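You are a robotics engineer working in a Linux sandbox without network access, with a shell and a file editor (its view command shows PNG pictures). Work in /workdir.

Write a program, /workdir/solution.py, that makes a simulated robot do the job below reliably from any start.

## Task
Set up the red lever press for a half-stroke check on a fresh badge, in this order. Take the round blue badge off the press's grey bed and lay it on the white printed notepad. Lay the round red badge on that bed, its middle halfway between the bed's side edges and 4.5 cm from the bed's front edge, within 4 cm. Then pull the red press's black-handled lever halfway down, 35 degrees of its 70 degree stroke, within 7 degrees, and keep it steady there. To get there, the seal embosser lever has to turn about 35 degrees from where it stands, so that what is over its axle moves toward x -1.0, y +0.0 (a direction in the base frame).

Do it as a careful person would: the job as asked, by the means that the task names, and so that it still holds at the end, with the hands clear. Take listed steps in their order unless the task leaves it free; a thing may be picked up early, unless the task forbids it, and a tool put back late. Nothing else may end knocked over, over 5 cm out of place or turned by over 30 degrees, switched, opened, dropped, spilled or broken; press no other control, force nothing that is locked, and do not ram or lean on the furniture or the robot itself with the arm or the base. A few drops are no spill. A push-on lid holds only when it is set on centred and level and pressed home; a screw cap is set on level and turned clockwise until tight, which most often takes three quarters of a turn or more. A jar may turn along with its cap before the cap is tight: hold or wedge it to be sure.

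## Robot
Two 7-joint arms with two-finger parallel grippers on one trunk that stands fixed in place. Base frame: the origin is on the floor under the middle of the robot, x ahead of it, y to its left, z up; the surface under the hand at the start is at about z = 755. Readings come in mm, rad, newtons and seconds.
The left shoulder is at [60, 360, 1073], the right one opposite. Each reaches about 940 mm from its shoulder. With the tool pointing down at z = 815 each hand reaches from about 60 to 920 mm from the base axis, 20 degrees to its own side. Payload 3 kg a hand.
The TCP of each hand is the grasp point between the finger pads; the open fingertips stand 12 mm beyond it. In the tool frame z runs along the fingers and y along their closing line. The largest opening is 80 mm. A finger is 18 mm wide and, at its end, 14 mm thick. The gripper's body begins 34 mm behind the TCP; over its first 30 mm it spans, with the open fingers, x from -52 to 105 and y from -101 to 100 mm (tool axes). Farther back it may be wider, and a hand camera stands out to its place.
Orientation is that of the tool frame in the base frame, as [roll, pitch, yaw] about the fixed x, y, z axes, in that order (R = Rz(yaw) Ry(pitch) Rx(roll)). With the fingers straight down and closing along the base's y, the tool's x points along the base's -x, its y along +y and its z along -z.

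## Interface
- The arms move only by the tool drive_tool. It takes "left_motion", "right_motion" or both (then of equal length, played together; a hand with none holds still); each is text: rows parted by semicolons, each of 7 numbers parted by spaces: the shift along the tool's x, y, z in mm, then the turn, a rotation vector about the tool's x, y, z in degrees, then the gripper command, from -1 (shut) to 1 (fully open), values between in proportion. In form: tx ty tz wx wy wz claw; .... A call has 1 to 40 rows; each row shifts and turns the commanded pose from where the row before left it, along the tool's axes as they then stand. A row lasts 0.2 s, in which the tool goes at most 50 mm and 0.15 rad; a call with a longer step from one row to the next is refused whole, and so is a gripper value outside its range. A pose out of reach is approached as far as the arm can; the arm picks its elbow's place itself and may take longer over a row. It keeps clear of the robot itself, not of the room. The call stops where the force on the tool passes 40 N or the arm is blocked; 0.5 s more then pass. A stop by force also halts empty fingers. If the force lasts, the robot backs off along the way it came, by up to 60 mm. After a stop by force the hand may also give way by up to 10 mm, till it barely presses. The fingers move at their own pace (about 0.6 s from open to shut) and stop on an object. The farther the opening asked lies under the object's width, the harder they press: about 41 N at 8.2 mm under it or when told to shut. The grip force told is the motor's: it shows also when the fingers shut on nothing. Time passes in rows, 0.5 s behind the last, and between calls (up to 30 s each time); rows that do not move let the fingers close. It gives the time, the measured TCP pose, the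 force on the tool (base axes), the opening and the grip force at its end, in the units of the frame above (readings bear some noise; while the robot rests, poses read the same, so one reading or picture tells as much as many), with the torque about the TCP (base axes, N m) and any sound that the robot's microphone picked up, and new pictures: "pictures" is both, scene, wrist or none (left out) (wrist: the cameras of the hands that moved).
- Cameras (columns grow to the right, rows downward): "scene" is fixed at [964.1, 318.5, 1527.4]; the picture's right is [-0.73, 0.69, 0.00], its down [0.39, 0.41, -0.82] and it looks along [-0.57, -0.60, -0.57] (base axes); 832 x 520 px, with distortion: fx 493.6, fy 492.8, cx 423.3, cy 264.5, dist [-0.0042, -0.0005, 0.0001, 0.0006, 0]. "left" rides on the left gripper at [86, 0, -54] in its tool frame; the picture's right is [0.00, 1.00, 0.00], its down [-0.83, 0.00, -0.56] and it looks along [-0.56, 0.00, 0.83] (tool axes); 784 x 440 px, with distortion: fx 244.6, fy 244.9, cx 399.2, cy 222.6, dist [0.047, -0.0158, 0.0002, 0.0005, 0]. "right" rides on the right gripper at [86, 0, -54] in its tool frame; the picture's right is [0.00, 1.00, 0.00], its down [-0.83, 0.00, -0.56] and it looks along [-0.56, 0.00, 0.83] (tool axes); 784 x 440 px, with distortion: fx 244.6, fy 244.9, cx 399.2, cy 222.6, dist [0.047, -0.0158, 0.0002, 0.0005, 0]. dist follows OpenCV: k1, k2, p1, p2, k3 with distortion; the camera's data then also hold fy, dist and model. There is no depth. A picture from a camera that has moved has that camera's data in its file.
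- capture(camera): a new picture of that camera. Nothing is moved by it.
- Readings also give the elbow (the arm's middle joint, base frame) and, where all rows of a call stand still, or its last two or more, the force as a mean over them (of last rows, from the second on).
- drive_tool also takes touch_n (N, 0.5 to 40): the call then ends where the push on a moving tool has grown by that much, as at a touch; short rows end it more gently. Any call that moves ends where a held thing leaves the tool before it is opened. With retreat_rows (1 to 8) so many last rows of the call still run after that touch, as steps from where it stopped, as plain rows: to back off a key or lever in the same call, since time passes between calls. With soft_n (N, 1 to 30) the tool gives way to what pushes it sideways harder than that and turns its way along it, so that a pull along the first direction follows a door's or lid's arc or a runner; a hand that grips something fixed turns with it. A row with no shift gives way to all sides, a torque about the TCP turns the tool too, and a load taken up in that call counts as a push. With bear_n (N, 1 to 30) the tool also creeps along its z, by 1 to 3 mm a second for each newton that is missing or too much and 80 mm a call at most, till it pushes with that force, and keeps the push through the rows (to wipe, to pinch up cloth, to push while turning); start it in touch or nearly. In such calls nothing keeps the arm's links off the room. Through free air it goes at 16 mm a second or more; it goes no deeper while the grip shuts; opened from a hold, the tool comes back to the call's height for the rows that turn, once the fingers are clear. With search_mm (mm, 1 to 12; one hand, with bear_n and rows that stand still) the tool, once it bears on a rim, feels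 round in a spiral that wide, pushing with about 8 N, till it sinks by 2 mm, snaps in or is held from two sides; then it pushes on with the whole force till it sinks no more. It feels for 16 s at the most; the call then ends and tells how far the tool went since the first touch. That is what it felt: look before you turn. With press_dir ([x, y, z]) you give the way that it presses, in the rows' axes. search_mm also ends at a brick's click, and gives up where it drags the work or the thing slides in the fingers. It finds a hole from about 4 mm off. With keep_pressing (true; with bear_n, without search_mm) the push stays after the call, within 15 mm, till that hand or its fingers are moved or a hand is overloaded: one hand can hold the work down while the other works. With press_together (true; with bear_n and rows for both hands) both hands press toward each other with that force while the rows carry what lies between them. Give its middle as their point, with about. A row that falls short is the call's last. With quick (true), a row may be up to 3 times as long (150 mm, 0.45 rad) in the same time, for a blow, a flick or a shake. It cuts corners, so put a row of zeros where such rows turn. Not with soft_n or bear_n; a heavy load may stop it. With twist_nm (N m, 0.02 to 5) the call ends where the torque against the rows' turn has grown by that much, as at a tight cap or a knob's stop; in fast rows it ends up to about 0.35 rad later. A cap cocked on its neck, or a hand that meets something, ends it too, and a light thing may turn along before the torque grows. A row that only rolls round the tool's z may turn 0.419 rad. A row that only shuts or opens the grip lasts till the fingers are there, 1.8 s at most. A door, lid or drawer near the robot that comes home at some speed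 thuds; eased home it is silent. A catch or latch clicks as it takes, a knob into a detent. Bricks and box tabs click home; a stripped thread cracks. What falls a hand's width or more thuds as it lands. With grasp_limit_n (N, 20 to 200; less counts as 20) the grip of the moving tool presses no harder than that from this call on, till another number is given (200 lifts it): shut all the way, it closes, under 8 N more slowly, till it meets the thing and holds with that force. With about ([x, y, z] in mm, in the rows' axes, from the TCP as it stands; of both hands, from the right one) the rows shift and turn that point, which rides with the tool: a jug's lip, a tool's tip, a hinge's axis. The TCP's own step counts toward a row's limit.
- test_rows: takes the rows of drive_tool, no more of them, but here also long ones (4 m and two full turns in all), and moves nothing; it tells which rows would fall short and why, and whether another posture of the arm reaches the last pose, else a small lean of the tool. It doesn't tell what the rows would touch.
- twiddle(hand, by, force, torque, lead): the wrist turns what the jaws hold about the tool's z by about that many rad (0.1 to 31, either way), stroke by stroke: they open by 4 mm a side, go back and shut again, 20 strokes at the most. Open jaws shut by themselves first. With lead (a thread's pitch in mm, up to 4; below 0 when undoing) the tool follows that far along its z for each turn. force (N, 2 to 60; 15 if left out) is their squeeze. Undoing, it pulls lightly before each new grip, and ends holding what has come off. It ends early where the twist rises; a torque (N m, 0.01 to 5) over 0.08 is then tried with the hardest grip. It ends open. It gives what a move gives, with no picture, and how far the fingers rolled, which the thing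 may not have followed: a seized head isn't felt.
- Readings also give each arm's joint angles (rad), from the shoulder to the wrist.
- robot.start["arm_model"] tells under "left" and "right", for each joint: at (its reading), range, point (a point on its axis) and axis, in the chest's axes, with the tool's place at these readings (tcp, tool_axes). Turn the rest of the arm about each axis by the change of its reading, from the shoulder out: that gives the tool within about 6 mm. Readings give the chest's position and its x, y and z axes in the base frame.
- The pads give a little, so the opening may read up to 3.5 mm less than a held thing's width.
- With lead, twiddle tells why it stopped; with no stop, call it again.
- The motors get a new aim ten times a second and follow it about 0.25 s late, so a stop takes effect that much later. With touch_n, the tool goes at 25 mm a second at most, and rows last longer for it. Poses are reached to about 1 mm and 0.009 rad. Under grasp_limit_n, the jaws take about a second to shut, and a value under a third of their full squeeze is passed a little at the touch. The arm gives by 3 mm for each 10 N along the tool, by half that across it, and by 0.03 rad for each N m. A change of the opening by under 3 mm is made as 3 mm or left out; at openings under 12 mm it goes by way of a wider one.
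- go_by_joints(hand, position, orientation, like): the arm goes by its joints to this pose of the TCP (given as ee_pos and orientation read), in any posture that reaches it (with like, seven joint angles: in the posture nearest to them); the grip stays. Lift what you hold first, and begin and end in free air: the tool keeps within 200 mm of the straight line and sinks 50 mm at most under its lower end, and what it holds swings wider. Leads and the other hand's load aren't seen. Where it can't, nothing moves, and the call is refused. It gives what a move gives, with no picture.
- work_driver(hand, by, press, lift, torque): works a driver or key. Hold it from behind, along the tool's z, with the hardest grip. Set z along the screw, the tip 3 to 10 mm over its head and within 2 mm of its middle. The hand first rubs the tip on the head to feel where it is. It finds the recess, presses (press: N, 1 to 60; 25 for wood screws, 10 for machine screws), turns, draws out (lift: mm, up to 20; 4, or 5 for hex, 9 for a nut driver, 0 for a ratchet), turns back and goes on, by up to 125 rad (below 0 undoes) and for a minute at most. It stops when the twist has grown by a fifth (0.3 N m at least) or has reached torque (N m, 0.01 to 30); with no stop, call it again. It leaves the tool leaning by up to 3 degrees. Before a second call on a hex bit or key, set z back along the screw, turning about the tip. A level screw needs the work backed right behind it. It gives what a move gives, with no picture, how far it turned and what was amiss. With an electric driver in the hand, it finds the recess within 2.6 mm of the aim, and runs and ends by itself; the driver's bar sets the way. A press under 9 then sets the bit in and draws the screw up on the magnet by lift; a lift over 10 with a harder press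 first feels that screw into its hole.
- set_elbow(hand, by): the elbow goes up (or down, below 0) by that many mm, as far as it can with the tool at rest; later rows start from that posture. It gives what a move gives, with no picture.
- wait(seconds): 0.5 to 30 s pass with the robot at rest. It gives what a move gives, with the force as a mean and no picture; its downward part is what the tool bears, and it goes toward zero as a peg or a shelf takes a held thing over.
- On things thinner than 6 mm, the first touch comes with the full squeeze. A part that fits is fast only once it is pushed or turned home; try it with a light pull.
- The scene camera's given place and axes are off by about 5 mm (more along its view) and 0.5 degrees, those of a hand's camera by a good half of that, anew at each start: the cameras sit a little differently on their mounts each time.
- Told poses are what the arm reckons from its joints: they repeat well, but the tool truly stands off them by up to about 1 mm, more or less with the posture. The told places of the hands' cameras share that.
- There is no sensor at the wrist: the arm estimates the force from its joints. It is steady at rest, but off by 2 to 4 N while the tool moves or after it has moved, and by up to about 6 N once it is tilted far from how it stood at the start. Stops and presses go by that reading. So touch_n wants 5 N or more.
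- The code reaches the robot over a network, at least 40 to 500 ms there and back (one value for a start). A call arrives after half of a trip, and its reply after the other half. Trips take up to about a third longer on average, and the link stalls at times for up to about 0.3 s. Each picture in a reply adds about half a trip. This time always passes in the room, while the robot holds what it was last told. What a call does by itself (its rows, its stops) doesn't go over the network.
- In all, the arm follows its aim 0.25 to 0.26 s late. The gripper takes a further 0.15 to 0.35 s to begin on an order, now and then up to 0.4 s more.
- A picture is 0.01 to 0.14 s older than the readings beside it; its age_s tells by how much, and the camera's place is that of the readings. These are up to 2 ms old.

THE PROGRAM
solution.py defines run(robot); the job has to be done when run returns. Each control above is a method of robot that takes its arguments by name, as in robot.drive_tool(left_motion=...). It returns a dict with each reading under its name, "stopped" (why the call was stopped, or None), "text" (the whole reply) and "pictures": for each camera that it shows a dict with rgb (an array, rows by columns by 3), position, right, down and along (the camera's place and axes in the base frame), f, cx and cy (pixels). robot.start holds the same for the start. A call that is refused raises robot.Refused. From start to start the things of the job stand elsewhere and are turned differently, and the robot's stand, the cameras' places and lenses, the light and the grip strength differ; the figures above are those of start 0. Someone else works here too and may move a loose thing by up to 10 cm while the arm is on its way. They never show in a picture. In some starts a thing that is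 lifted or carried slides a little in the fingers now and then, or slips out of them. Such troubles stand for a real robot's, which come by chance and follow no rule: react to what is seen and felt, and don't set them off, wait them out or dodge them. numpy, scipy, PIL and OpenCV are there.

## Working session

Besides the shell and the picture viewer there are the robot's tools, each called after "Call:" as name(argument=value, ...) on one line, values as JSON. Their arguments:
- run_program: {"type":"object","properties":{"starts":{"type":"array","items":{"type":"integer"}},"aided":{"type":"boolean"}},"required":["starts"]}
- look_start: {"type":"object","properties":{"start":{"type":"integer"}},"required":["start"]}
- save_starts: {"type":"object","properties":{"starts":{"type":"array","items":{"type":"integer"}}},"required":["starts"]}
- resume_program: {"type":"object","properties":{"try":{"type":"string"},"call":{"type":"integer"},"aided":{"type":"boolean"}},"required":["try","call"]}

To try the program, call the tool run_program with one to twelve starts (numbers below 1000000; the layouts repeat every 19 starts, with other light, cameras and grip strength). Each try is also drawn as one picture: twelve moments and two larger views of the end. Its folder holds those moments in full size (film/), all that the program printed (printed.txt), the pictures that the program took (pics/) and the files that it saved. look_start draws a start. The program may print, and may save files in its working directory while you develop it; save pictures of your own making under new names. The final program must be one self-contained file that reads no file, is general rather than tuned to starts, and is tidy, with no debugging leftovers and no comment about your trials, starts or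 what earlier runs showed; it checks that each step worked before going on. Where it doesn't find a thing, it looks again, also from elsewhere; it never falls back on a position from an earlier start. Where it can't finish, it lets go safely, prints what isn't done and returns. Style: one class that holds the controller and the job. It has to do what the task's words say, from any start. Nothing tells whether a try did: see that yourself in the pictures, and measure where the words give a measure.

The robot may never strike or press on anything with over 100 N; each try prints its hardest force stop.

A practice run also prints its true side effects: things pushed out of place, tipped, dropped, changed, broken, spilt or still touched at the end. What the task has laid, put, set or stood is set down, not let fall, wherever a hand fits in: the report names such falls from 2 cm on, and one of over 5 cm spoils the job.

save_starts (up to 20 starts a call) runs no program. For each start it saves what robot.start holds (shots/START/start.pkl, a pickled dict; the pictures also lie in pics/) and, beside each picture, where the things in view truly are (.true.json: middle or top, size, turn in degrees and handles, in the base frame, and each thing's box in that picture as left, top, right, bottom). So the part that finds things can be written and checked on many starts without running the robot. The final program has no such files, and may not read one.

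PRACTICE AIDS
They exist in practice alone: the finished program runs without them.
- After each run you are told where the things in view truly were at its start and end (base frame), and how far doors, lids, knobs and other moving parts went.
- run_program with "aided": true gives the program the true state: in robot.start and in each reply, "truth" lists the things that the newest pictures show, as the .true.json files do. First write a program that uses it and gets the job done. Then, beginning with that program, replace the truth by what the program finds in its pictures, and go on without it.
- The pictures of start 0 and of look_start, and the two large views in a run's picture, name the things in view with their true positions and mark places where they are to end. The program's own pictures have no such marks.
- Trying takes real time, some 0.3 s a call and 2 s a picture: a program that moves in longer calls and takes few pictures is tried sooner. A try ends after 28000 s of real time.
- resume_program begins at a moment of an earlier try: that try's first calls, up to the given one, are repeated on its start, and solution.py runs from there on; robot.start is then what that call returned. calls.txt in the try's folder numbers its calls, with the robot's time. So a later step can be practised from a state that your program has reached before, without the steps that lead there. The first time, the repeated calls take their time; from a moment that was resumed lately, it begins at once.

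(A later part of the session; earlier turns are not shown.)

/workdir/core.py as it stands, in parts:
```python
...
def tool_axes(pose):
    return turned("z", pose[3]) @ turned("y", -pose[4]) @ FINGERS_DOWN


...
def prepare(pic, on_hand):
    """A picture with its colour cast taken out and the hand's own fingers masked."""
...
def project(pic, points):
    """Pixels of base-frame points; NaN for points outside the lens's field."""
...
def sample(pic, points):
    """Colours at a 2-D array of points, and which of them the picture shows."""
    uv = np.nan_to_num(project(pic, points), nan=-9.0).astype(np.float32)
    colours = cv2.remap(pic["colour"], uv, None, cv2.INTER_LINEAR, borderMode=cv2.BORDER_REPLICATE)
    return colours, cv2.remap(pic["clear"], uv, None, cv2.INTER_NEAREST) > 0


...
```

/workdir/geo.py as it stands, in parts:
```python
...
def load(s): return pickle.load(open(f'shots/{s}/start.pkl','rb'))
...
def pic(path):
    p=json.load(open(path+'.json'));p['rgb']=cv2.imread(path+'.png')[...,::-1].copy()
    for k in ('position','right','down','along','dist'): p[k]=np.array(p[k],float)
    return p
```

View /workdir/v/m.png

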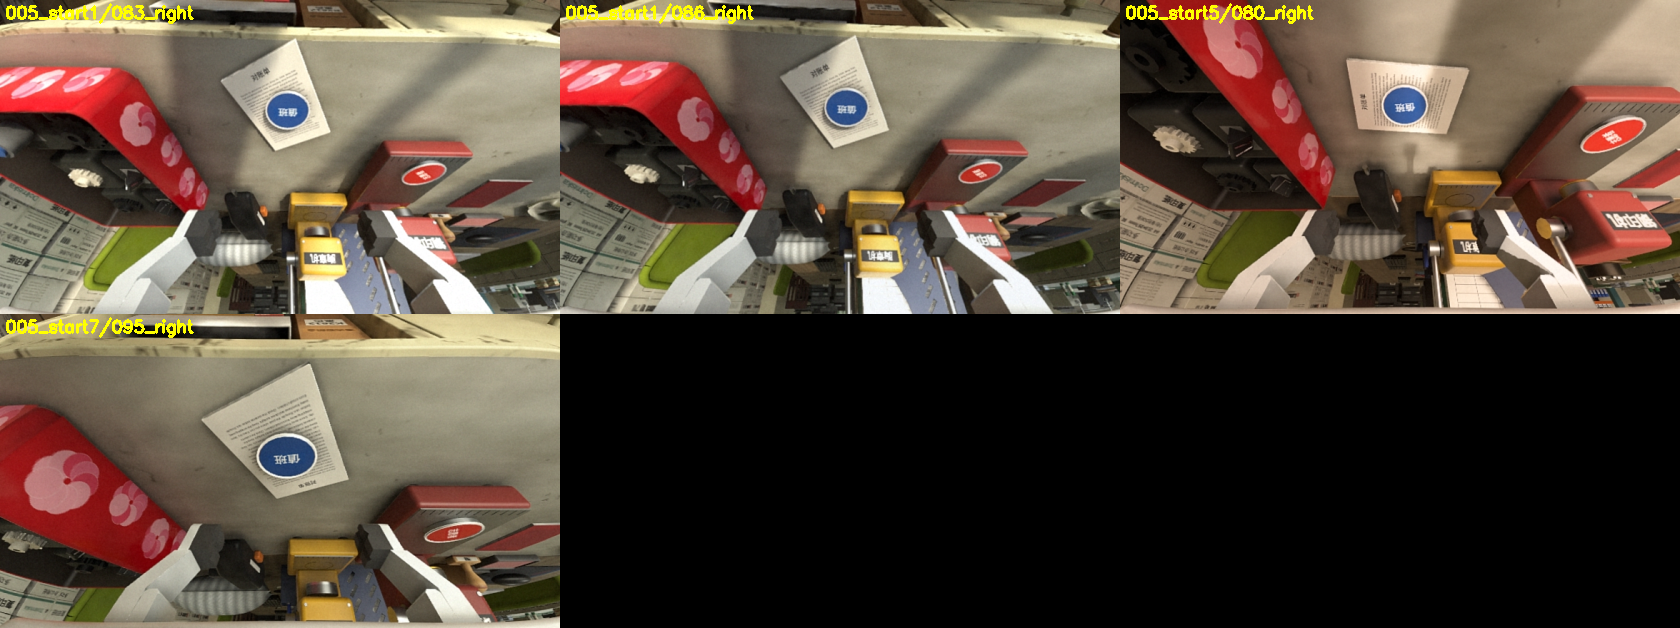

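```bash
cd /workdir && grep "^#.* r n" runs/005_start1/log.txt | sed 's/F\[[^]]*\]//; s/STOP.*/STOP/' | cut -c1-150; python3 - <<'E'
import pickle
s=pickle.load(open('shots/0/start.pkl','rb'))
import json
for j in s['arm_model']['right']['joints'] if 'joints' in s['arm_model']['right'] else [s['arm_model']['right']]: print(j)
print(s['arm_model'].keys(), s['arm_model']['right'].keys() if hasattr(s['arm_model']['right'],'keys') else '')
E
```

```text
#3 t5.5 r n7 [] p[350.3, -500.4, 1245.1]  w79.9 q[-0.09, -0.75, -0.23, 2.28, -0.16, 1.61, -0.26] 
#6 t9.5 r n13 [] p[524.5, -190.3, 1194.7]  w79.9 q[0.12, -0.09, 0.19, 1.82, 0.08, 1.61, 0.3] 
#8 t12.4 r n10 [] p[453.9, -195.9, 1015.0]  w79.9 q[0.15, -0.34, 0.26, 2.6, 0.08, 0.79, 0.35] 
#11 t16.3 r n7 [] p[454.5, -194.8, 1196.0]  w79.9 q[0.15, -0.48, 0.21, 2.24, 0.08, 1.29, 0.32] 
#12 t18.8 r n9 [] p[423.0, -422.2, 1195.1]  w79.9 q[-0.0, -0.47, -0.12, 2.19, -0.08, 1.63, -0.1] 
#15 t20.7 r n3 [] p[424.1, -342.7, 1195.4]  w79.9 q[0.05, -0.47, -0.01, 2.19, 0.0, 1.63, 0.04] 
#17 t22.4 r n4 [] p[352.1, -421.4, 1194.0]  w79.9 q[-0.01, -0.69, -0.12, 2.35, -0.1, 1.68, -0.1] 
#19 t27.6 r n19 [] p[502.0, -195.2, 934.5]  w79.9 q[0.01, -0.07, 0.34, 2.64, -0.21, 0.33, 0.56] 
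#20 t28.5 r n1 [] p[502.2, -195.4, 934.6]  w79.9 q[0.01, -0.07, 0.34, 2.64, -0.21, 0.33, 0.56] 
#22 t30.0 r n3 [] p[523.5, -193.7, 853.1]  w79.9 q[0.04, 0.23, 0.22, 2.53, -0.7, 0.18, 0.93] 
#24 t32.3 r n7 ['touch_n'] p[534.5, -195.1, 820.2]  w79.9 q[0.14, 0.34, 0.09, 2.46, -0.86, 0.12, 1.06] 
#25 t33.2 r n1 [] p[537.7, -196.2, 818.6]  w79.9 q[0.12, 0.35, 0.11, 2.45, -0.83, 0.13, 1.04] 
#26 t35.8 r n14 ['touch_n'] p[536.7, -195.7, 808.7]  w79.9 q[0.16, 0.38, 0.06, 2.44, -0.87, 0.11, 1.08] STOP
#27 t36.7 r n1 [] p[537.8, -195.7, 809.7]  w79.9 q[0.17, 0.38, 0.05, 2.44, -0.89, 0.09, 1.09] 
#28 t38.4 r n1 [] p[537.8, -195.7, 809.6]  w55.9 q[0.17, 0.38, 0.05, 2.44, -0.89, 0.09, 1.09] 
#30 t43.8 r n21 [] p[436.5, -420.8, 821.9]  w55.9 q[-0.32, 0.19, -0.12, 2.76, -1.24, -0.13, 0.83] 
#32 t45.0 r n1 [] p[436.8, -421.2, 821.6]  w55.9 q[-0.25, 0.19, -0.19, 2.76, -1.25, -0.15, 0.83] 
#33 t47.3 r n8 ['touch_n'] p[437.0, -420.6, 782.7]  w55.9 q[0.33, 0.45, -0.7, 2.75, -1.02, -0.42, 0.75] 
#34 t49.4 r n11 ['touch_n'] p[437.3, -420.9, 776.0]  w55.9 q[0.33, 0.48, -0.69, 2.74, -1.01, -0.44, 0.74] STOP
#35 t50.6 r n1 [] p[437.4, -420.9, 776.0]  w79.9 q[0.33, 0.48, -0.69, 2.74, -1.01, -0.44, 0.74] 
#36 t53.2 r n7 [] p[403.6, -421.2, 901.8]  w79.9 q[1.21, 0.2, -1.63, 2.58, -2.37, -0.44, 2.06] 
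#38 t54.7 r n11 [] p[397.0, -421.2, 940.2]  w79.9 q[1.53, 0.3, -1.98, 2.57, -2.37, -0.58, 2.08] 
#39 t55.7 r n12 [] p[396.8, -421.7, 941.2]  w79.9 q[1.55, 0.31, -2.0, 2.58, -2.36, -0.58, 2.06] 
#66 t97.5 r n10 [] p[396.7, -421.9, 943.0]  w79.9 q[1.59, 0.3, -2.04, 2.58, -2.38, -0.57, 2.07] 
#67 t98.6 r n20 [] p[397.3, -421.9, 944.3]  w79.9 q[1.59, 0.3, -2.04, 2.58, -2.38, -0.57, 2.06] 
#69 t99.9 r n10 [] p[397.3, -421.7, 946.3]  w79.9 q[1.59, 0.3, -2.05, 2.57, -2.38, -0.58, 2.06] 
#70 t100.9 r n20 [] p[398.5, -421.3, 947.4]  w79.9 q[1.63, 0.28, -2.08, 2.57, -2.41, -0.57, 2.08] 
#72 t102.2 r n10 [] p[398.2, -421.6, 950.0]  w79.9 q[1.65, 0.29, -2.11, 2.57, -2.39, -0.57, 2.06] 
#73 t103.2 r n20 [] p[399.9, -421.0, 950.9]  w79.9 q[1.65, 0.28, -2.1, 2.57, -2.4, -0.58, 2.05] 
#75 t104.5 r n10 [] p[399.8, -420.9, 953.1]  w79.9 q[1.69, 0.28, -2.13, 2.56, -2.42, -0.57, 2.08] 
{'at': [-0.33737, -0.3749, -0.07208, 1.81741, -0.02653, 1.69716, -0.40876], 'range': [[-2.86234, 2.86234], [-1.72788, 1.72788], [-2.86234, 2.86234], [0.10472, 3.03687], [-2.86234, 2.86234], [-0.57596, 3.12414], [-3.64774, 2.07694]], 'point': [[60.0, -360.0, 0.0], [60.0, -360.0, 0.0], [-49.2, -321.7, 294.1], [21.1, -352.6, 324.2], [360.2, -501.6, 454.8], [360.2, -501.6, 454.8], [441.1, -536.5, 347.9]], 'axis': [[0.0, 0.0, 1.0], [0.3311, 0.9436, 0.0], [-0.3455, 0.1212, 0.9305], [0.3935, 0.919, 0.0264], [0.9105, -0.3935, 0.1271], [0.3967, 0.918, 0.0], [0.0009, -0.0004, -1.0]], 'slides': [False, False, False, False, False, False, False], 'tcp': [441.2, -536.6, 247.9], 'tool_axes': [[-1.0, -0.0009, -0.0009], [-0.0009, 1.0, -0.0004], [0.0009, -0.0004, -1.0]]}
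dict_keys(['left', 'right']) dict_keys(['at', 'range', 'point', 'axis', 'slides', 'tcp', 'tool_axes'])
```

```bash
cd /workdir && cat > kin.py <<'E'
import pickle, numpy as np
from scipy.spatial.transform import Rotation as R
from scipy import optimize
import core
S=pickle.load(open('shots/0/start.pkl','rb'))
CH=np.array(S['chest position'])
def fk(h,q):
    m=S['arm_model'][h]; Rm=np.eye(3); t=np.zeros(3); pts=[];axs=[]
    for a,p,ax,qq in zip(m['at'],m['point'],m['axis'],q):
        p=np.array(p);ax=np.array(ax)/np.linalg.norm(ax)
        pts.append(Rm@p+t+CH);axs.append(Rm@ax)
        r=R.from_rotvec(ax*(qq-a)).as_matrix()
        t=t+Rm@(p-r@p); Rm=Rm@r
    return Rm@np.array(m['tcp'])+t+CH, Rm@np.array(m['tool_axes']).T, np.array(pts), np.array(axs)
def swivel(h,pts):
    s,e,w=pts[0],pts[3],pts[4]
    n=(w-s)/np.linalg.norm(w-s); up=np.array([0,0,1.])-n*n[2]; up/=np.linalg.norm(up)
    side=np.cross(up,n)*(1 if h=='left' else -1)
    return np.degrees(np.arctan2((e-s)@side,(e-s)@up))
def ik(h,pose,sw,q0):
    A=core.tool_axes(pose)
    def f(q):
        p,M,pts,_=fk(h,q)
        return np.r_[p-pose[:3],200*R.from_matrix(M@A.T).as_rotvec(),3*(swivel(h,pts)-sw)]
    r=optimize.least_squares(f,q0); return r.x,r.cost
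if __name__=='__main__':
    np.set_printoptions(precision=2,suppress=True,linewidth=200)
    print(S['arm_model']['left']['range'], S['arm_model']['left']['axis'][0])
    for name,h,pose in [('park','right',[350,-500,1245,0,0]),('parkL','left',[350,340,1245,0,0]),('pad1 y0','right',[437,-421,776,0,15]),('pad1 y45','right',[437,-421,776,45,15]),('pad1 y90','right',[437,-421,776,90,15]),('pad near 90','right',[330,-360,776,90,15]),('pad near 0','right',[330,-360,776,0,15]),
        ('bed near','right',[443,-200,809,0,15]),('bed near up','right',[410,-200,935,0,15]),('lever near','right',[418,-204,1072,0,35]),('lever near back','right',[378,-204,1130,0,35]),('drag near','right',[440,-200,830,0,42]),('bedL far','left',[597,-200,809,0,15]),('red near','left',[364,213,769,0,15]),('red near -90','left',[364,213,769,-90,15])]:
        print(name); q=np.array([-.5,.5,.7,2.3,-.8,.9,1.])
        for sw in (60,45,30,15,0):
            q,c=ik(h,np.array(pose,float),sw,q); print('  ',sw,q,round(c,1),'elbow',fk(h,q)[2][3].round())
E
python3 kin.py
```

```text
[[-2.86234, 2.86234], [-1.72788, 1.72788], [-2.86234, 2.86234], [0.10472, 3.03687], [-2.86234, 2.86234], [-0.57596, 3.12414], [-3.64774, 2.07694]] [0.0, 0.0, -1.0]
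park
   60 [ 0.66 -1.02 -0.61  2.24 -0.52  1.8   0.18] 0.0 elbow [ -96. -540. 1296.]
   45 [ 0.42 -0.9  -0.51  2.26 -0.4   1.71  0.03] 0.0 elbow [-109. -480. 1325.]
   30 [ 0.16 -0.81 -0.38  2.27 -0.27  1.64 -0.13] 0.0 elbow [-109. -417. 1346.]
   15 [-0.14 -0.75 -0.2   2.28 -0.14  1.6  -0.29] 0.0 elbow [ -97. -355. 1359.]
   0 [-0.45 -0.73 -0.    2.28 -0.    1.59 -0.45] 0.0 elbow [ -74. -295. 1364.]
parkL
   60 [ 1.09 -1.07 -0.53  2.3  -0.47  1.82  0.69] 0.0 elbow [ -14.  594. 1288.]
   45 [ 0.86 -0.97 -0.44  2.32 -0.36  1.73  0.54] 0.0 elbow [ -55.  548. 1314.]
   30 [ 0.61 -0.89 -0.32  2.33 -0.24  1.67  0.38] 0.0 elbow [ -86.  493. 1333.]
   15 [ 0.34 -0.84 -0.17  2.34 -0.12  1.64  0.22] 0.0 elbow [-106.  434. 1344.]
   0 [ 0.07 -0.83  0.    2.34  0.    1.63  0.07] 0.0 elbow [-116.  372. 1348.]
pad1 y0
   60 [-1.81  1.09  1.17  2.68 -1.97  0.8   0.99] 0.0 elbow [  65. -665. 1190.]
   45 [-1.66  0.86  1.09  2.66 -1.93  0.58  1.09] 0.0 elbow [ 108. -629. 1251.]
   30 [-1.45  0.64  0.93  2.63 -1.92  0.36  1.23] 0.0 elbow [ 154. -578. 1297.]
   15 [-1.06  0.46  0.59  2.58 -2.    0.13  1.44] 0.0 elbow [ 199. -514. 1325.]
   0 [-0.34  0.41  0.04  2.4  -2.63 -0.1   2.33] 10.0 elbow [ 251. -425. 1330.]
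pad1 y45
   60 [-1.83  1.11  1.13  2.64 -1.7   0.7  -0.04] 0.0 elbow [  56. -667. 1183.]
   45 [-1.68  0.88  1.04  2.64 -1.61  0.46 -0.01] 0.0 elbow [ 101. -636. 1243.]
   30 [-1.47  0.66  0.87  2.64 -1.49  0.23 -0.02] 0.0 elbow [ 147. -588. 1289.]
   15 [-1.1   0.47  0.56  2.69 -1.15 -0.02 -0.24] 0.0 elbow [ 193. -523. 1323.]
   0 [-0.48  0.49  0.    2.39 -2.18 -0.31  0.94] 0.0 elbow [ 257. -462. 1313.]
pad1 y90
   60 [-1.78  1.11  1.17  2.58 -1.37  0.82 -1.01] 0.0 elbow [  73. -667. 1184.]
   45 [-1.65  0.87  1.08  2.6  -1.19  0.59 -1.1 ] 0.0 elbow [ 112. -631. 1247.]
   30 [-1.45  0.63  0.94  2.64 -0.86  0.37 -1.3 ] 0.0 elbow [ 154. -576. 1299.]
   15 [-1.04  0.39  0.71  2.71 -0.03  0.23 -1.9 ] 0.0 elbow [ 197. -486. 1341.]
   0 [-0.14  0.28  0.    2.65  0.83  0.36 -2.51] 0.0 elbow [ 226. -384. 1353.]
pad near 90
   60 [-1.96  1.04  1.13  2.89 -1.62  0.76 -0.83] 0.0 elbow [  18. -657. 1203.]
   45 [-1.82  0.81  1.08  2.89 -1.53  0.52 -0.82] 0.0 elbow [  68. -625. 1263.]
   30 [-1.61  0.58  0.96  2.91 -1.37  0.27 -0.88] 0.0 elbow [ 119. -576. 1311.]
   15 [-1.23  0.33  0.81  3.03 -0.54 -0.   -1.47] 0.1 elbow [ 168. -487. 1354.]
   0 [-0.43  0.42  0.    2.62 -2.29 -0.32  0.3 ] 0.0 elbow [ 246. -445. 1328.]
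pad near 0
   60 [-1.96  1.01  1.14  2.99 -2.2   0.83  1.2 ] 0.0 elbow [  23. -653. 1213.]
   45 [-1.81  0.78  1.14  2.95 -2.2   0.63  1.38] 0.0 elbow [  76. -618. 1273.]
   30 [-1.59  0.56  1.07  2.9  -2.26  0.43  1.62] 0.0 elbow [ 128. -562. 1321.]
   15 [-1.18  0.34  0.82  2.83 -2.44  0.22  2.02] 0.0 elbow [ 177. -484. 1351.]
   0 [-0.    0.23  0.    2.73 -3.14  0.08  3.14] 0.0 elbow [ 212. -360. 1362.]
bed near
   60 [-1.18  1.07  1.32  2.64 -1.83  0.99  1.54] 0.0 elbow [ 243. -595. 1206.]
   45 [-1.09  0.82  1.25  2.62 -1.75  0.76  1.6 ] 0.0 elbow [ 246. -544. 1269.]
   30 [-0.93  0.58  1.11  2.61 -1.67  0.53  1.64] 0.0 elbow [ 241. -479. 1317.]
   15 [-0.6   0.37  0.79  2.61 -1.57  0.29  1.66] 0.0 elbow [ 231. -405. 1347.]
   0 [ 0.21  0.25  0.    2.62 -1.39  0.06  1.6 ] 0.0 elbow [ 215. -326. 1358.]
bed near up
   60 [-1.48  1.07  1.82  2.78 -1.43  1.13  1.39] 0.0 elbow [ 164. -619. 1243.]
   45 [-1.57  0.82  1.89  2.79 -1.3   0.89  1.35] 0.0 elbow [ 138. -573. 1307.]
   30 [-1.74  0.59  2.05  2.81 -1.12  0.67  1.25] 0.0 elbow [ 109. -513. 1357.]
   15 [-2.08  0.39  2.41  2.85 -0.83  0.47  1.06] 0.0 elbow [  77. -442. 1388.]
   0 [-2.72  0.32  3.14  2.9  -0.32  0.34  0.71] 0.0 elbow [  41. -368. 1399.]
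lever near
   60 [-1.65  1.19  2.26  2.81 -1.42  1.25  1.39] 0.0 elbow [ 103. -638. 1239.]
   45 [-1.84  1.    2.37  2.82 -1.3   1.01  1.34] 0.0 elbow [  52. -601. 1293.]
   30 [-2.09  0.85  2.55  2.84 -1.14  0.79  1.26] 0.0 elbow [   4. -549. 1333.]
   15 [-2.4   0.75  2.82  2.87 -0.91  0.6   1.12] 0.0 elbow [ -39. -486. 1357.]
   0 [-2.71  0.73  3.14  2.91 -0.57  0.45  0.88] 0.0 elbow [ -75. -422. 1364.]
lever near back
   60 [-1.65  1.27  2.49  2.79 -1.22  1.4   1.35] 0.0 elbow [  89. -646. 1228.]
   45 [-1.87  1.14  2.59  2.81 -1.09  1.19  1.26] 0.0 elbow [  27. -619. 1269.]
   30 [-2.11  1.04  2.74  2.84 -0.92  1.    1.15] 0.0 elbow [ -31. -577. 1299.]
   15 [-2.35  0.98  2.93  2.86 -0.72  0.84  1.  ] 0.0 elbow [ -81. -526. 1316.]
   0 [-2.59  0.97  3.14  2.89 -0.46  0.73  0.82] 0.0 elbow [-122. -471. 1320.]
drag near
   60 [-1.23  1.05  1.34  2.81 -2.43  1.13  1.95] 0.0 elbow [ 230. -600. 1215.]
   45 [-1.14  0.79  1.34  2.78 -2.38  0.96  2.13] 0.0 elbow [ 232. -544. 1281.]
   30 [-1.02  0.54  1.3   2.75 -2.36  0.79  2.32] 0.0 elbow [ 222. -473. 1333.]
   15 [-0.76  0.29  1.1   2.71 -2.38  0.61  2.54] 0.0 elbow [ 203. -394. 1365.]
   0 [ 0.41  0.14  0.    2.66 -2.46  0.44  2.82] 0.0 elbow [ 175. -310. 1374.]
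bedL far
   60 [ 0.21  1.34  1.09  1.22 -1.44  1.16  1.4 ] 0.0 elbow [ 355.  223. 1108.]
   45 [ 0.3   1.2   0.85  1.23 -1.2   1.02  1.37] 0.0 elbow [ 342.  207. 1135.]
   30 [ 0.44  1.09  0.6   1.25 -0.94  0.9   1.31] 0.0 elbow [ 323.  186. 1159.]
   15 [ 0.61  1.01  0.31  1.27 -0.64  0.79  1.2 ] 0.0 elbow [ 298.  161. 1175.]
   0 [ 0.83  0.97  0.    1.3  -0.3   0.71  1.04] 0.0 elbow [ 267.  132. 1182.]
red near
   60 [-1.22  1.06  1.2   2.81 -2.05  0.98  1.72] 0.0 elbow [ 233.  606. 1202.]
   45 [-1.08  0.82  1.15  2.78 -2.01  0.76  1.83] 0.0 elbow [ 246.  549. 1264.]
   30 [-0.88  0.59  1.02  2.75 -1.99  0.54  1.96] 0.0 elbow [ 249.  479. 1311.]
   15 [-0.5   0.39  0.7   2.71 -2.03  0.32  2.14] 0.0 elbow [ 244.  399. 1340.]
   0 [ 0.29  0.31  0.    2.63 -2.22  0.09  2.5 ] 0.0 elbow [ 229.  310. 1348.]
red near -90
   60 [-1.32  1.09  1.1   2.74 -1.72  0.69 -0.25] 0.0 elbow [ 207.  629. 1186.]
   45 [-1.16  0.86  1.02  2.73 -1.65  0.46 -0.21] 0.0 elbow [ 232.  578. 1245.]
   30 [-0.93  0.65  0.85  2.72 -1.55  0.22 -0.19] 0.0 elbow [ 250.  512. 1291.]
   15 [-0.56  0.47  0.54  2.75 -1.33 -0.02 -0.31] 0.0 elbow [ 258.  434. 1322.]
   0 [ 0.05  0.46  0.    2.56 -1.96 -0.28  0.45] 0.0 elbow [ 274.  349. 1320.]
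```

View /workdir/runs/005_start1/film.png

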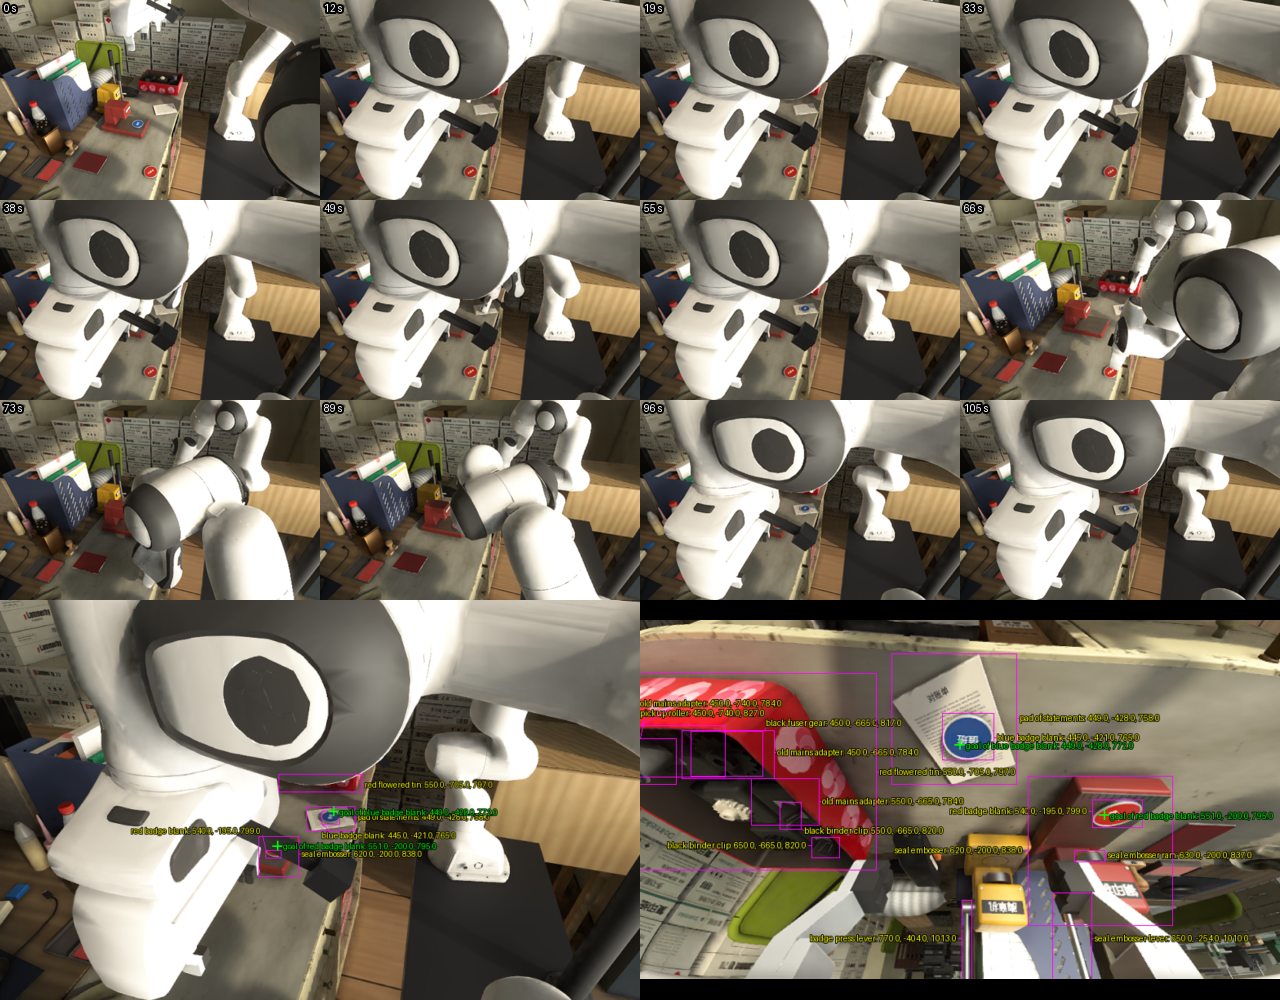

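```bash
cd /workdir && grep "spot_badge\|TRUTH" runs/005_start1/log.txt | sed 's/cpu.*//' | head -12; ls runs/005_start1/pics | head; cat geo.py | head -40; cat > seam.py <<'E'
import sys,glob,re,numpy as np,cv2,core,geo
from scipy.spatial.transform import Rotation
def toolframe(pic):
    # tool axes from camera axes
    r,d,a=(np.array(pic[k]) for k in('right','down','along'))
    C=np.array([[0,1,0],[-0.829,0,-0.559],[-0.559,0,0.829]])
    A=np.stack([r,d,a],1)@C
    return np.array(pic['position'])-A@[86,0,-54],A
if __name__=='__main__':
    f=sys.argv[1]; sh=np.array(eval(sys.argv[2]))
    p=core.prepare(geo.pic(f),True); place,A=toolframe(p)
    seam = np.vstack([np.linspace((9, 49.2, 10), (9, 48.7, -4.4), 8), np.linspace((7, 48.7, -5.4), (-7, 48.7, -5.4), 8)])
    seam = np.vstack([seam, seam * [1, -1, 1]])
    im=cv2.resize(p['rgb'],None,fx=4,fy=4,interpolation=cv2.INTER_CUBIC)
    for s,c in((sh,(0,255,0)),(0*sh,(255,0,255))):
        for u in core.project(p,place+(seam-s)@A.T): cv2.circle(im,tuple(((u+.5)*4).astype(int)),2,c,-1)
    cv2.imwrite('v/s.png',np.hstack([im[1100:1600,800:1400],im[1100:1600,1800:2400]])[...,::-1])
E
python3 seam.py runs/005_start1/pics/$(ls runs/005_start1/pics | grep right.png | sed -n 2p | sed 's/.png//') "[4.8,3.0,-4.8]"
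```

```text
  TRUTH blue badge blank [546.0, -200.0, 799.0] tilt 0
  TRUTH pad of statements [449.0, -428.0, 758.0] tilt 0
  TRUTH red badge blank [393.0, 44.0, 759.0] tilt 0
  spot_badge({..},blue,[520.0, -120.0, 755.0],480.00) -> True [540.3, -191.3, 795.0] 
  spot_badge({..},blue,[540.3, -191.3, 795.0],120.00) -> True [538.4, -194.8, 795.0] 
  spot_badge({..},blue,[538.4, -194.8, 795.0],130.00) -> True [538.3, -195.4, 795.0] 
  spot_badge({..},blue,[538.4, -194.8, 795.0],130.00) -> True [540.3, -195.4, 795.0] 
  TRUTH blue badge blank [546.0, -196.0, 799.0] tilt 0
  TRUTH blue badge blank [444.0, -421.0, 811.0] tilt 1
  TRUTH blue badge blank [445.0, -422.0, 811.0] tilt 0
  TRUTH blue badge blank [445.0, -421.0, 772.0] tilt 0
  TRUTH blue badge blank [445.0, -421.0, 765.0] tilt 0
000_left.json
000_left.png
000_right.json
000_right.png
000_scene.json
000_scene.png
002_left.json
002_left.png
005_right.json
005_right.png
import numpy as np, cv2, pickle, json
def load(s): return pickle.load(open(f'shots/{s}/start.pkl','rb'))
def truth(s):
    T={}
    for c in ['scene','left','right']:
        for t in json.load(open(f'shots/{s}/pics/000_{c}.true.json'))['things']: T[t['name']]=t
    return T
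def proj(p,P):
    P=np.atleast_2d(np.asarray(P,float))-np.asarray(p['position'])
    x=P@np.asarray(p['right']);y=P@np.asarray(p['down']);z=P@np.asarray(p['along'])
    x=x/z;y=y/z;k1,k2,p1,p2,k3=p['dist'];r=x*x+y*y;g=1+k1*r+k2*r*r+k3*r**3
    xd=x*g+2*p1*x*y+p2*(r+2*x*x);yd=y*g+p1*(r+2*y*y)+2*p2*x*y
    return np.stack([p['f']*xd+p['cx'],p['fy']*yd+p['cy']],-1)
def ray(p,uv):
    K=np.array([[p['f'],0,p['cx']],[0,p['fy'],p['cy']],[0,0,1]])
    n=cv2.undistortPoints(np.asarray(uv,float).reshape(-1,1,2),K,np.asarray(p['dist'],float)).reshape(-1,2)
    d=n[:,:1]*np.asarray(p['right'])+n[:,1:]*np.asarray(p['down'])+np.asarray(p['along'])
    return d/np.linalg.norm(d,axis=1,keepdims=True)
def hit(p,uv,axis,val):
    d=ray(p,uv);o=np.asarray(p['position']);t=(val-o[axis])/d[:,axis]
    return o+d*t[:,None]
def rect(p,org,eu,ev,nu,nv,res):
    u,v=np.meshgrid(np.arange(nu)*res,np.arange(nv)*res)
    P=np.asarray(org,float)+u.reshape(-1,1)*np.asarray(eu,float)+v.reshape(-1,1)*np.asarray(ev,float)
    m=proj(p,P).reshape(nv,nu,2).astype(np.float32)
    return cv2.remap(np.ascontiguousarray(p['rgb'][...,::-1]),m[...,0],m[...,1],cv2.INTER_CUBIC)
def grid(im,u0,v0,res,step=50,su=1,sv=1):
    im=im.copy();h,w=im.shape[:2]
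    for k in range(-1000,1500,step):
        x=int(round(su*(k-u0)/res)); y=int(round(sv*(k-v0)/res))
        if 0<=x<w: cv2.line(im,(x,0),(x,h),(0,255,0),1); cv2.putText(im,str(k),(x+2,12),0,.4,(0,255,255))
        if 0<=y<h: cv2.line(im,(0,y),(w,y),(0,255,0),1); cv2.putText(im,str(k),(2,y-2),0,.4,(0,255,255))
    return im
def pic(path):
    p=json.load(open(path+'.json'));p['rgb']=cv2.imread(path+'.png')[...,::-1].copy()
    for k in ('position','right','down','along','dist'): p[k]=np.array(p[k],float)
    return p
```

View /workdir/v/s.png

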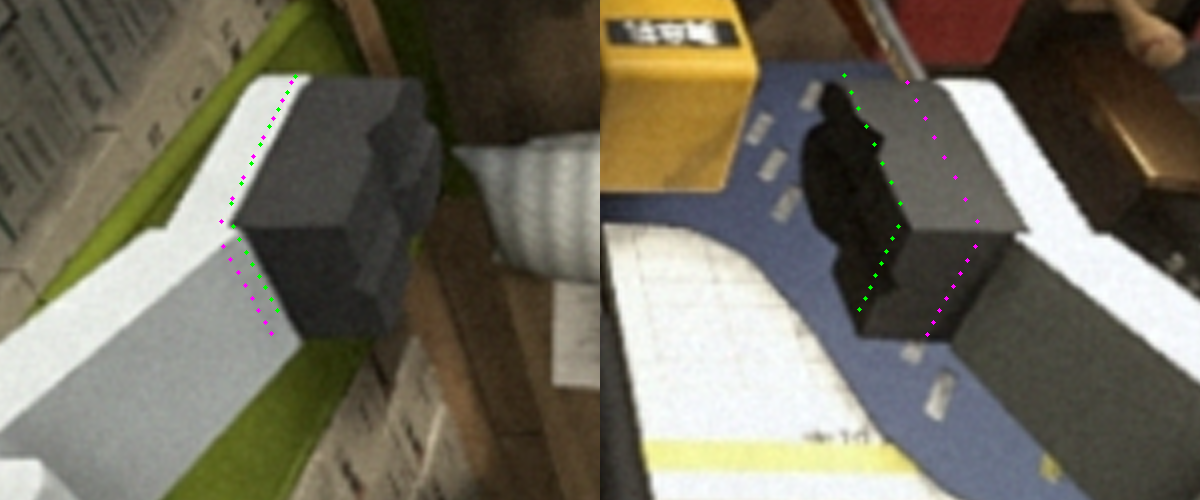

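```bash
cd /workdir && cat > seam2.py <<'E'
import sys,glob,re,numpy as np,cv2,core,geo,os
from core import sample
from seam import toolframe
seam = np.vstack([np.linspace((9, 49.2, 10), (9, 48.7, -4.4), 8), np.linspace((7, 48.7, -5.4), (-7, 48.7, -5.4), 8)])
seam = np.vstack([seam, seam * [1, -1, 1]])
def camera_shift(views):
    outward = np.sign(seam * [0, 1, 0])
    shift = np.zeros(3)
    for step, count in ((1.5, 9), (0.3, 6)):
        ticks = np.arange(-count, count + 1) * step
        shifts = shift + np.stack(np.meshgrid(ticks, ticks, ticks), -1).reshape(-1, 3)
        contrasts = []
        for pic, place, axes in views:
            shell, pad = (sample(pic, place + (seam + side * outward - shifts[:, None]) @ axes.T)[0].mean(-1)
                          for side in (0.5 + 0.6 * step, -0.5 - 0.6 * step))
            contrasts.append(np.tanh((shell - pad) / 120.0))
        edges = np.min(contrasts, 0).reshape(len(shifts), 2, 2, -1).mean(-1)
        score = edges.mean((1, 2)) + edges[:, :, 0].min(1) - (shifts ** 2).sum(1) / 1500.0
        shift = shifts[score.argmax()]
    return shift, score.max()
tiles=[]
for d in sorted(glob.glob(sys.argv[1])):
    for h in ('left','right'):
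        fs=sorted(glob.glob(f'{d}/pics/*_{h}.png'))[:2]
        views=[]
        for f in fs:
            p=core.prepare(geo.pic(f[:-4]),True); views.append((p,*toolframe(p)))
        old=core.camera_shift(views); new,sc=camera_shift(views)
        print(d[5:],h,old.round(1),new.round(1),round(sc,2),'***' if np.abs(old-new).max()>1 else '')
        p,place,A=views[1]
        im=cv2.resize(p['rgb'],None,fx=2,fy=2,interpolation=cv2.INTER_CUBIC)
        for u in core.project(p,place+(seam-new)@A.T): cv2.circle(im,tuple(((u+.5)*2).astype(int)),1,(0,255,0),-1)
        tiles.append(np.hstack([im[560:750,470:630],im[560:750,960:1120]]))
while len(tiles)%5: tiles.append(0*tiles[0])
cv2.imwrite('v/s.png',np.vstack([np.hstack(tiles[i:i+5]) for i in range(0,len(tiles),5)])[...,::-1])
E
python3 seam2.py 'runs/00[45]_*'
```

```text
004_start0 left [-5.4  1.2  1.8] [-5.4  1.2  1.8] 1.35 
004_start0 right [-0.3  0.3  1.8] [-0.3  0.3  1.8] 1.39 
004_start4 left [-1.8  0.   4.2] [-1.8  0.   4.2] 1.07 
004_start4 right [ 1.8 -1.5 -5.4] [ 1.2 -1.2 -5.4] 1.38 
005_start1 left [ 0.6 -0.6 -4.5] [ 0.3 -0.6 -4.2] 1.29 
005_start1 right [-1.8 -2.4  0.3] [-1.8 -2.4  0.6] 1.36 
005_start10 left [-2.1  0.3 -0.6] [-2.1  0.3 -0.6] 1.35 
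005_start10 right [-2.1  0.9  4.5] [-2.1  0.9  4.5] 1.38 
005_start11 left [2.7 0.6 0.9] [2.4 0.6 1.2] 1.13 
005_start11 right [-1.5  3.   1.8] [-1.8  3.   2.1] 1.23 
005_start12 left [ 2.4 -2.4 -4.2] [ 2.4 -2.4 -3.9] 1.27 
005_start12 right [ 0.3 -1.8 -0.9] [ 0.3 -1.5 -0.9] 1.18 
005_start13 left [-3.  -1.2 -3.6] [-3.3 -1.2 -3.3] 1.34 
005_start13 right [-0.6 -1.2 -2.7] [-0.6 -1.2 -2.4] 1.35 
005_start2 left [ 0.  -0.9 -8.1] [ 0.  -0.9 -7.8] 1.39 
005_start2 right [-0.6 -2.4  0.3] [-0.9 -2.4  0.6] 1.29 
005_start3 left [-4.2 -0.6  5.4] [-4.5 -0.9  5.7] 1.23 
005_start3 right [ 0.3  1.8 -4.2] [ 0.   1.8 -3.9] 1.26 
005_start5 left [ 1.2 -2.7 -1.8] [ 0.9 -2.7 -1.5] 1.37 
005_start5 right [ 0.3  0.  -2.1] [ 0.   0.  -1.8] 1.42 
005_start6 left [ 0.3 -1.5 -2.4] [ 0.  -1.2 -2.4] 1.26 
005_start6 right [ 2.4 -0.6  1.2] [ 2.4 -0.6  1.5] 1.44 
005_start7 left [-3.  -0.9  3.6] [-3.  -0.9  3.6] 1.41 
005_start7 right [ 0.3 -2.4 -2.1] [ 0.3 -2.4 -2.1] 1.44 
005_start8 left [-2.7 -0.3  3.9] [-3.  -0.3  4.2] 1.36 
005_start8 right [ 0.9 -3.  -4.8] [ 0.9 -3.  -4.8] 1.38 
005_start9 left [-3.  0.  0.] [-3.   0.   0.3] 1.33 
005_start9 right [ 0.6 -1.2 -1.8] [ 0.6 -1.2 -1.5] 1.32 
```

View /workdir/v/s.png

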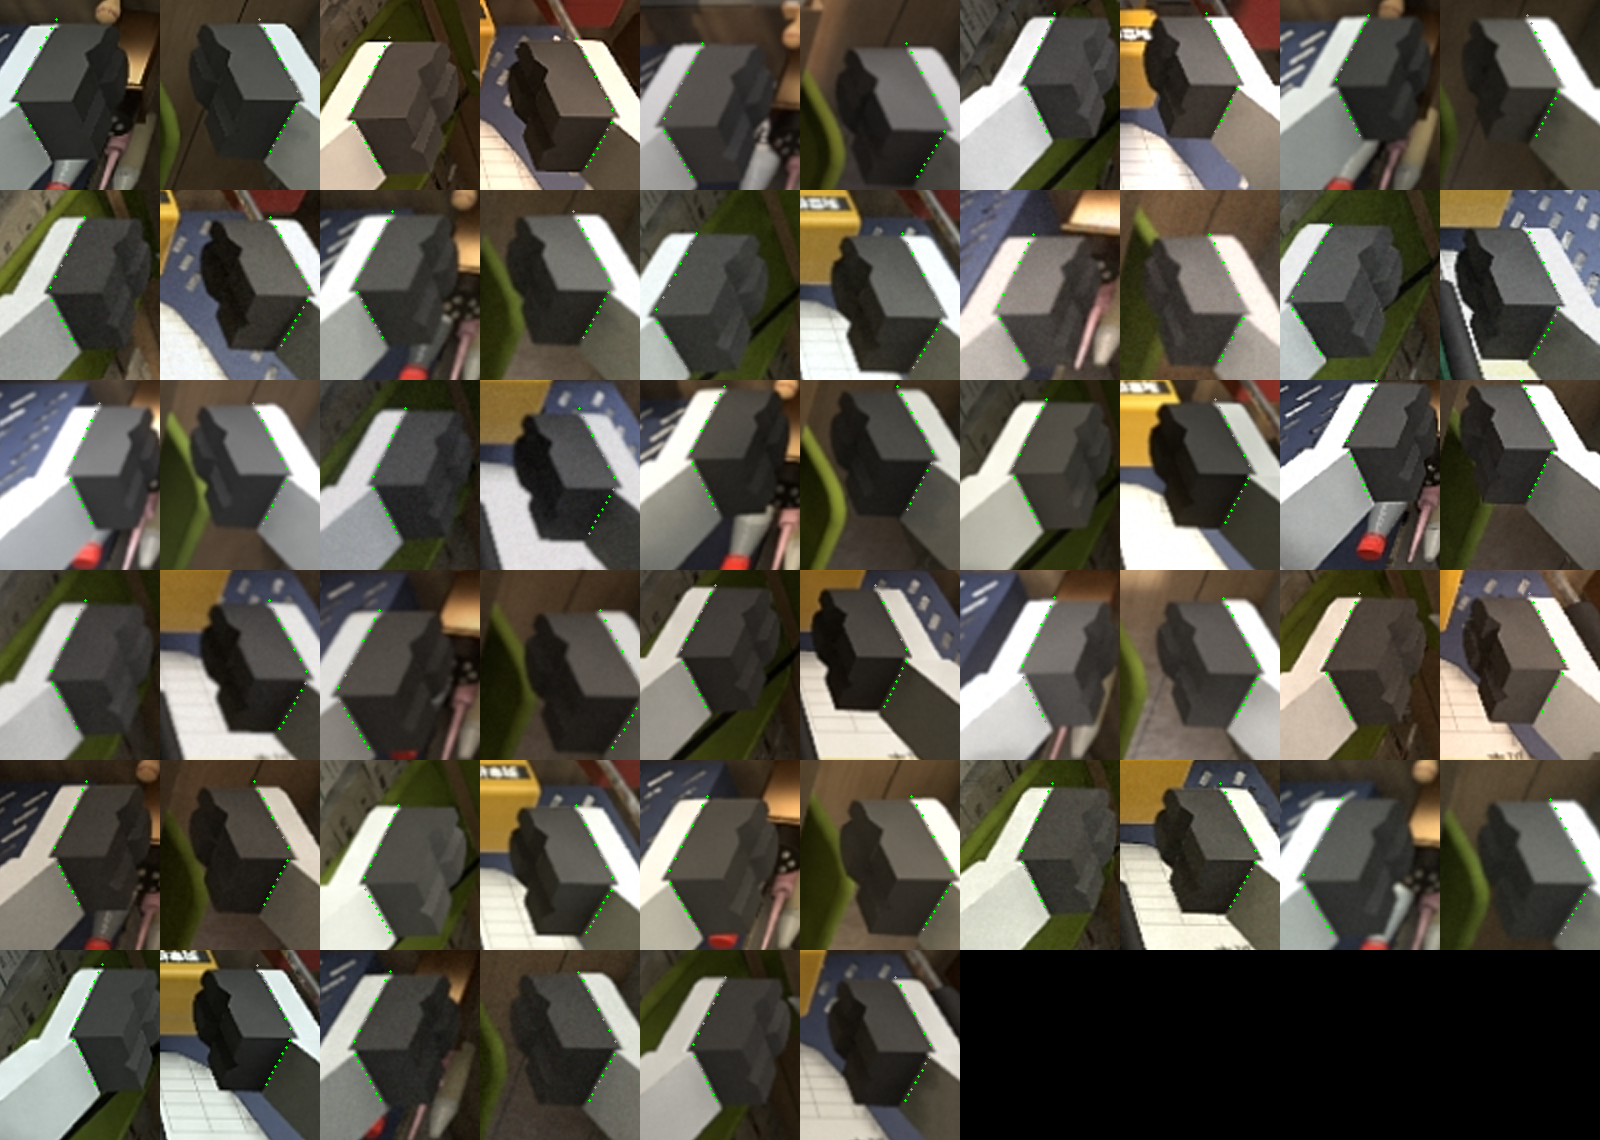

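```bash
cd /workdir && cat > brief.py <<'E'
import sys,re
# brief view of a log: truth changes that are not due to carrying, results of steps, stops
for f in sys.argv[1:]:
    print('==',f); last=''; w={'l':80,'r':80}; out=[]
    for l in open(f+'/log.txt'):
        l=l.rstrip()
        m=re.match(r'#(\d+) t(\S+) (\w) n\d+ \[.*?\] p(\[.*?\]) F(\[.*?\]) w(\S+)',l)
        if m:
            last=f'#{m[1]}{m[3]}'; old=w[m[3]]; w[m[3]]=float(m[6])
            if 'STOP' in l and 'changed by' not in l: out.append(f'{last} '+l[l.index('STOP'):][:90])
            if old<70 and w[m[3]]<70 and abs(old-w[m[3]])>1: out.append(f'{last} width {old}->{w[m[3]]}')
            continue
        if l.startswith('#'): last=l.split()[0]; continue
        s=re.sub(r' *cpu.*','',l.strip()).replace('.0','').replace('{..},','')
        if s.startswith('TRUTH'):
            if min(w.values())>70 or 'pad' in s or not s.endswith(('tilt 0','tilt 1')): out.append(last+' '+s.replace(' badge blank','').replace(' of statements',''))
        elif s.startswith(('draw_out','pull','TEST')) or ('False' in s and not s.startswith('in_reach')): out.append(s[:110])
        elif s.startswith(('pick','set_down')): out.append(s.split('(')[0])
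    print(' | '.join(out))
E
python3 brief.py runs/005_start{3,7,9,10,11,12,13}
```

```text
== runs/005_start3
#1l TRUTH blue [496, -150, 799] tilt 0 | #1l TRUTH pad [441, -440, 758] tilt 0 | #1l TRUTH red [364, 213, 759] tilt 0 | pick | set_down | pick | #58l STOP stopped in row 16 (left hand): the held thing left the tool; the commanded pose is no | #58l width 56.2->32.4 | pick | #74l STOP stopped in row 5 (left hand): the held thing left the tool; the commanded pose is now | #74l width 56.5->22.0 | pick | set_down | pull(right,-0.25) -> True
== runs/005_start7
#1l TRUTH blue [496, -150, 799] tilt 0 | #1l TRUTH pad [402, -362, 758] tilt 0 | #1l TRUTH red [387, 150, 759] tilt 0 | pick | set_down | #51l TRUTH red [383, 128, 759] tilt 0 | #52 TRUTH red [376, 93, 759] tilt 0 | #53l TRUTH red [373, 79, 759] tilt 0 | pick | set_down
== runs/005_start9
#1l TRUTH blue [496, -200, 799] tilt 0 | #1l TRUTH pad [398, -431, 758] tilt 0 | #1l TRUTH red [364, 155, 759] tilt 0 | #22r TRUTH blue [552, -181, 799] tilt 0 | #23 TRUTH blue [553, -181, 799] tilt 0 | #24r TRUTH blue [578, -172, 799] tilt 0 | #34r TRUTH blue [577, -172, 799] tilt 0 | #35r TRUTH blue [495, -171, 799] tilt 0 | draw_out(right,[581.4, -169.9, 795]) -> None | pick | set_down | pick | #77l STOP stopped in row 6 (left hand): the held thing left the tool; the commanded pose is now | #77l width 56.1->2.2 | pick | set_down | pull(right,0.75) -> True
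== runs/005_start10
#1l TRUTH blue [546, -150, 799] tilt 0 | #1l TRUTH pad [523, -437, 758] tilt 0 | #1l TRUTH red [517, -6, 759] tilt 0 | #22r TRUTH blue [595, -166, 799] tilt 0 | #23 TRUTH blue [603, -169, 799] tilt 0 | #24r TRUTH blue [629, -178, 799] tilt 0 | #34r TRUTH blue [629, -177, 799] tilt 0 | #35r TRUTH blue [545, -177, 799] tilt 0 | #36r TRUTH blue [544, -177, 799] tilt 0 | draw_out(right,[630.8, -178.6, 795]) -> None | pick | set_down | pick | set_down | pull(right,00) -> True
== runs/005_start11
#1l TRUTH blue [446, -150, 799] tilt 0 | #1l TRUTH pad [392, -444, 758] tilt 0 | #1l TRUTH red [328, -95, 759] tilt 0 | #22r TRUTH blue [471, -158, 799] tilt 0 | #23 TRUTH blue [493, -166, 799] tilt 0 | #24r TRUTH blue [498, -168, 799] tilt 0 | #35r TRUTH blue [446, -166, 799] tilt 0 | #36r TRUTH blue [446, -168, 799] tilt 0 | draw_out(right,[497.9, -167.5, 795]) -> None | pick | #56r TRUTH blue [391, -443, 765] tilt 0 | set_down | pick | set_down | pull(right,-0.50) -> True
== runs/005_start12
#1l TRUTH blue [496, -150, 799] tilt 0 | #1l TRUTH pad [412, -335, 758] tilt 0 | #1l TRUTH red [534, 233, 759] tilt 0 | pick | set_down | pick | #58l STOP stopped in row 9 (left hand): the held thing left the tool; the commanded pose is now | #58l width 56.4->21.1 | pick | #74l STOP stopped in row 36 (left hand): the held thing left the tool; the commanded pose is no | #74l width 56.2->2.2 | pick | #93l TRUTH red [500, -151, 799] tilt 0 | set_down | pull(right,-1.50) -> True
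== runs/005_start13
#1l TRUTH blue [546, -150, 799] tilt 0 | #1l TRUTH pad [463, -371, 758] tilt 0 | #1l TRUTH red [658, -24, 759] tilt 0 | pick | set_down | #51l TRUTH red [703, -32, 759] tilt 0 | #52 TRUTH red [733, -38, 759] tilt 0 | #53l TRUTH red [753, -42, 759] tilt 0 | pick | set_down | pull(right,00) -> True
```

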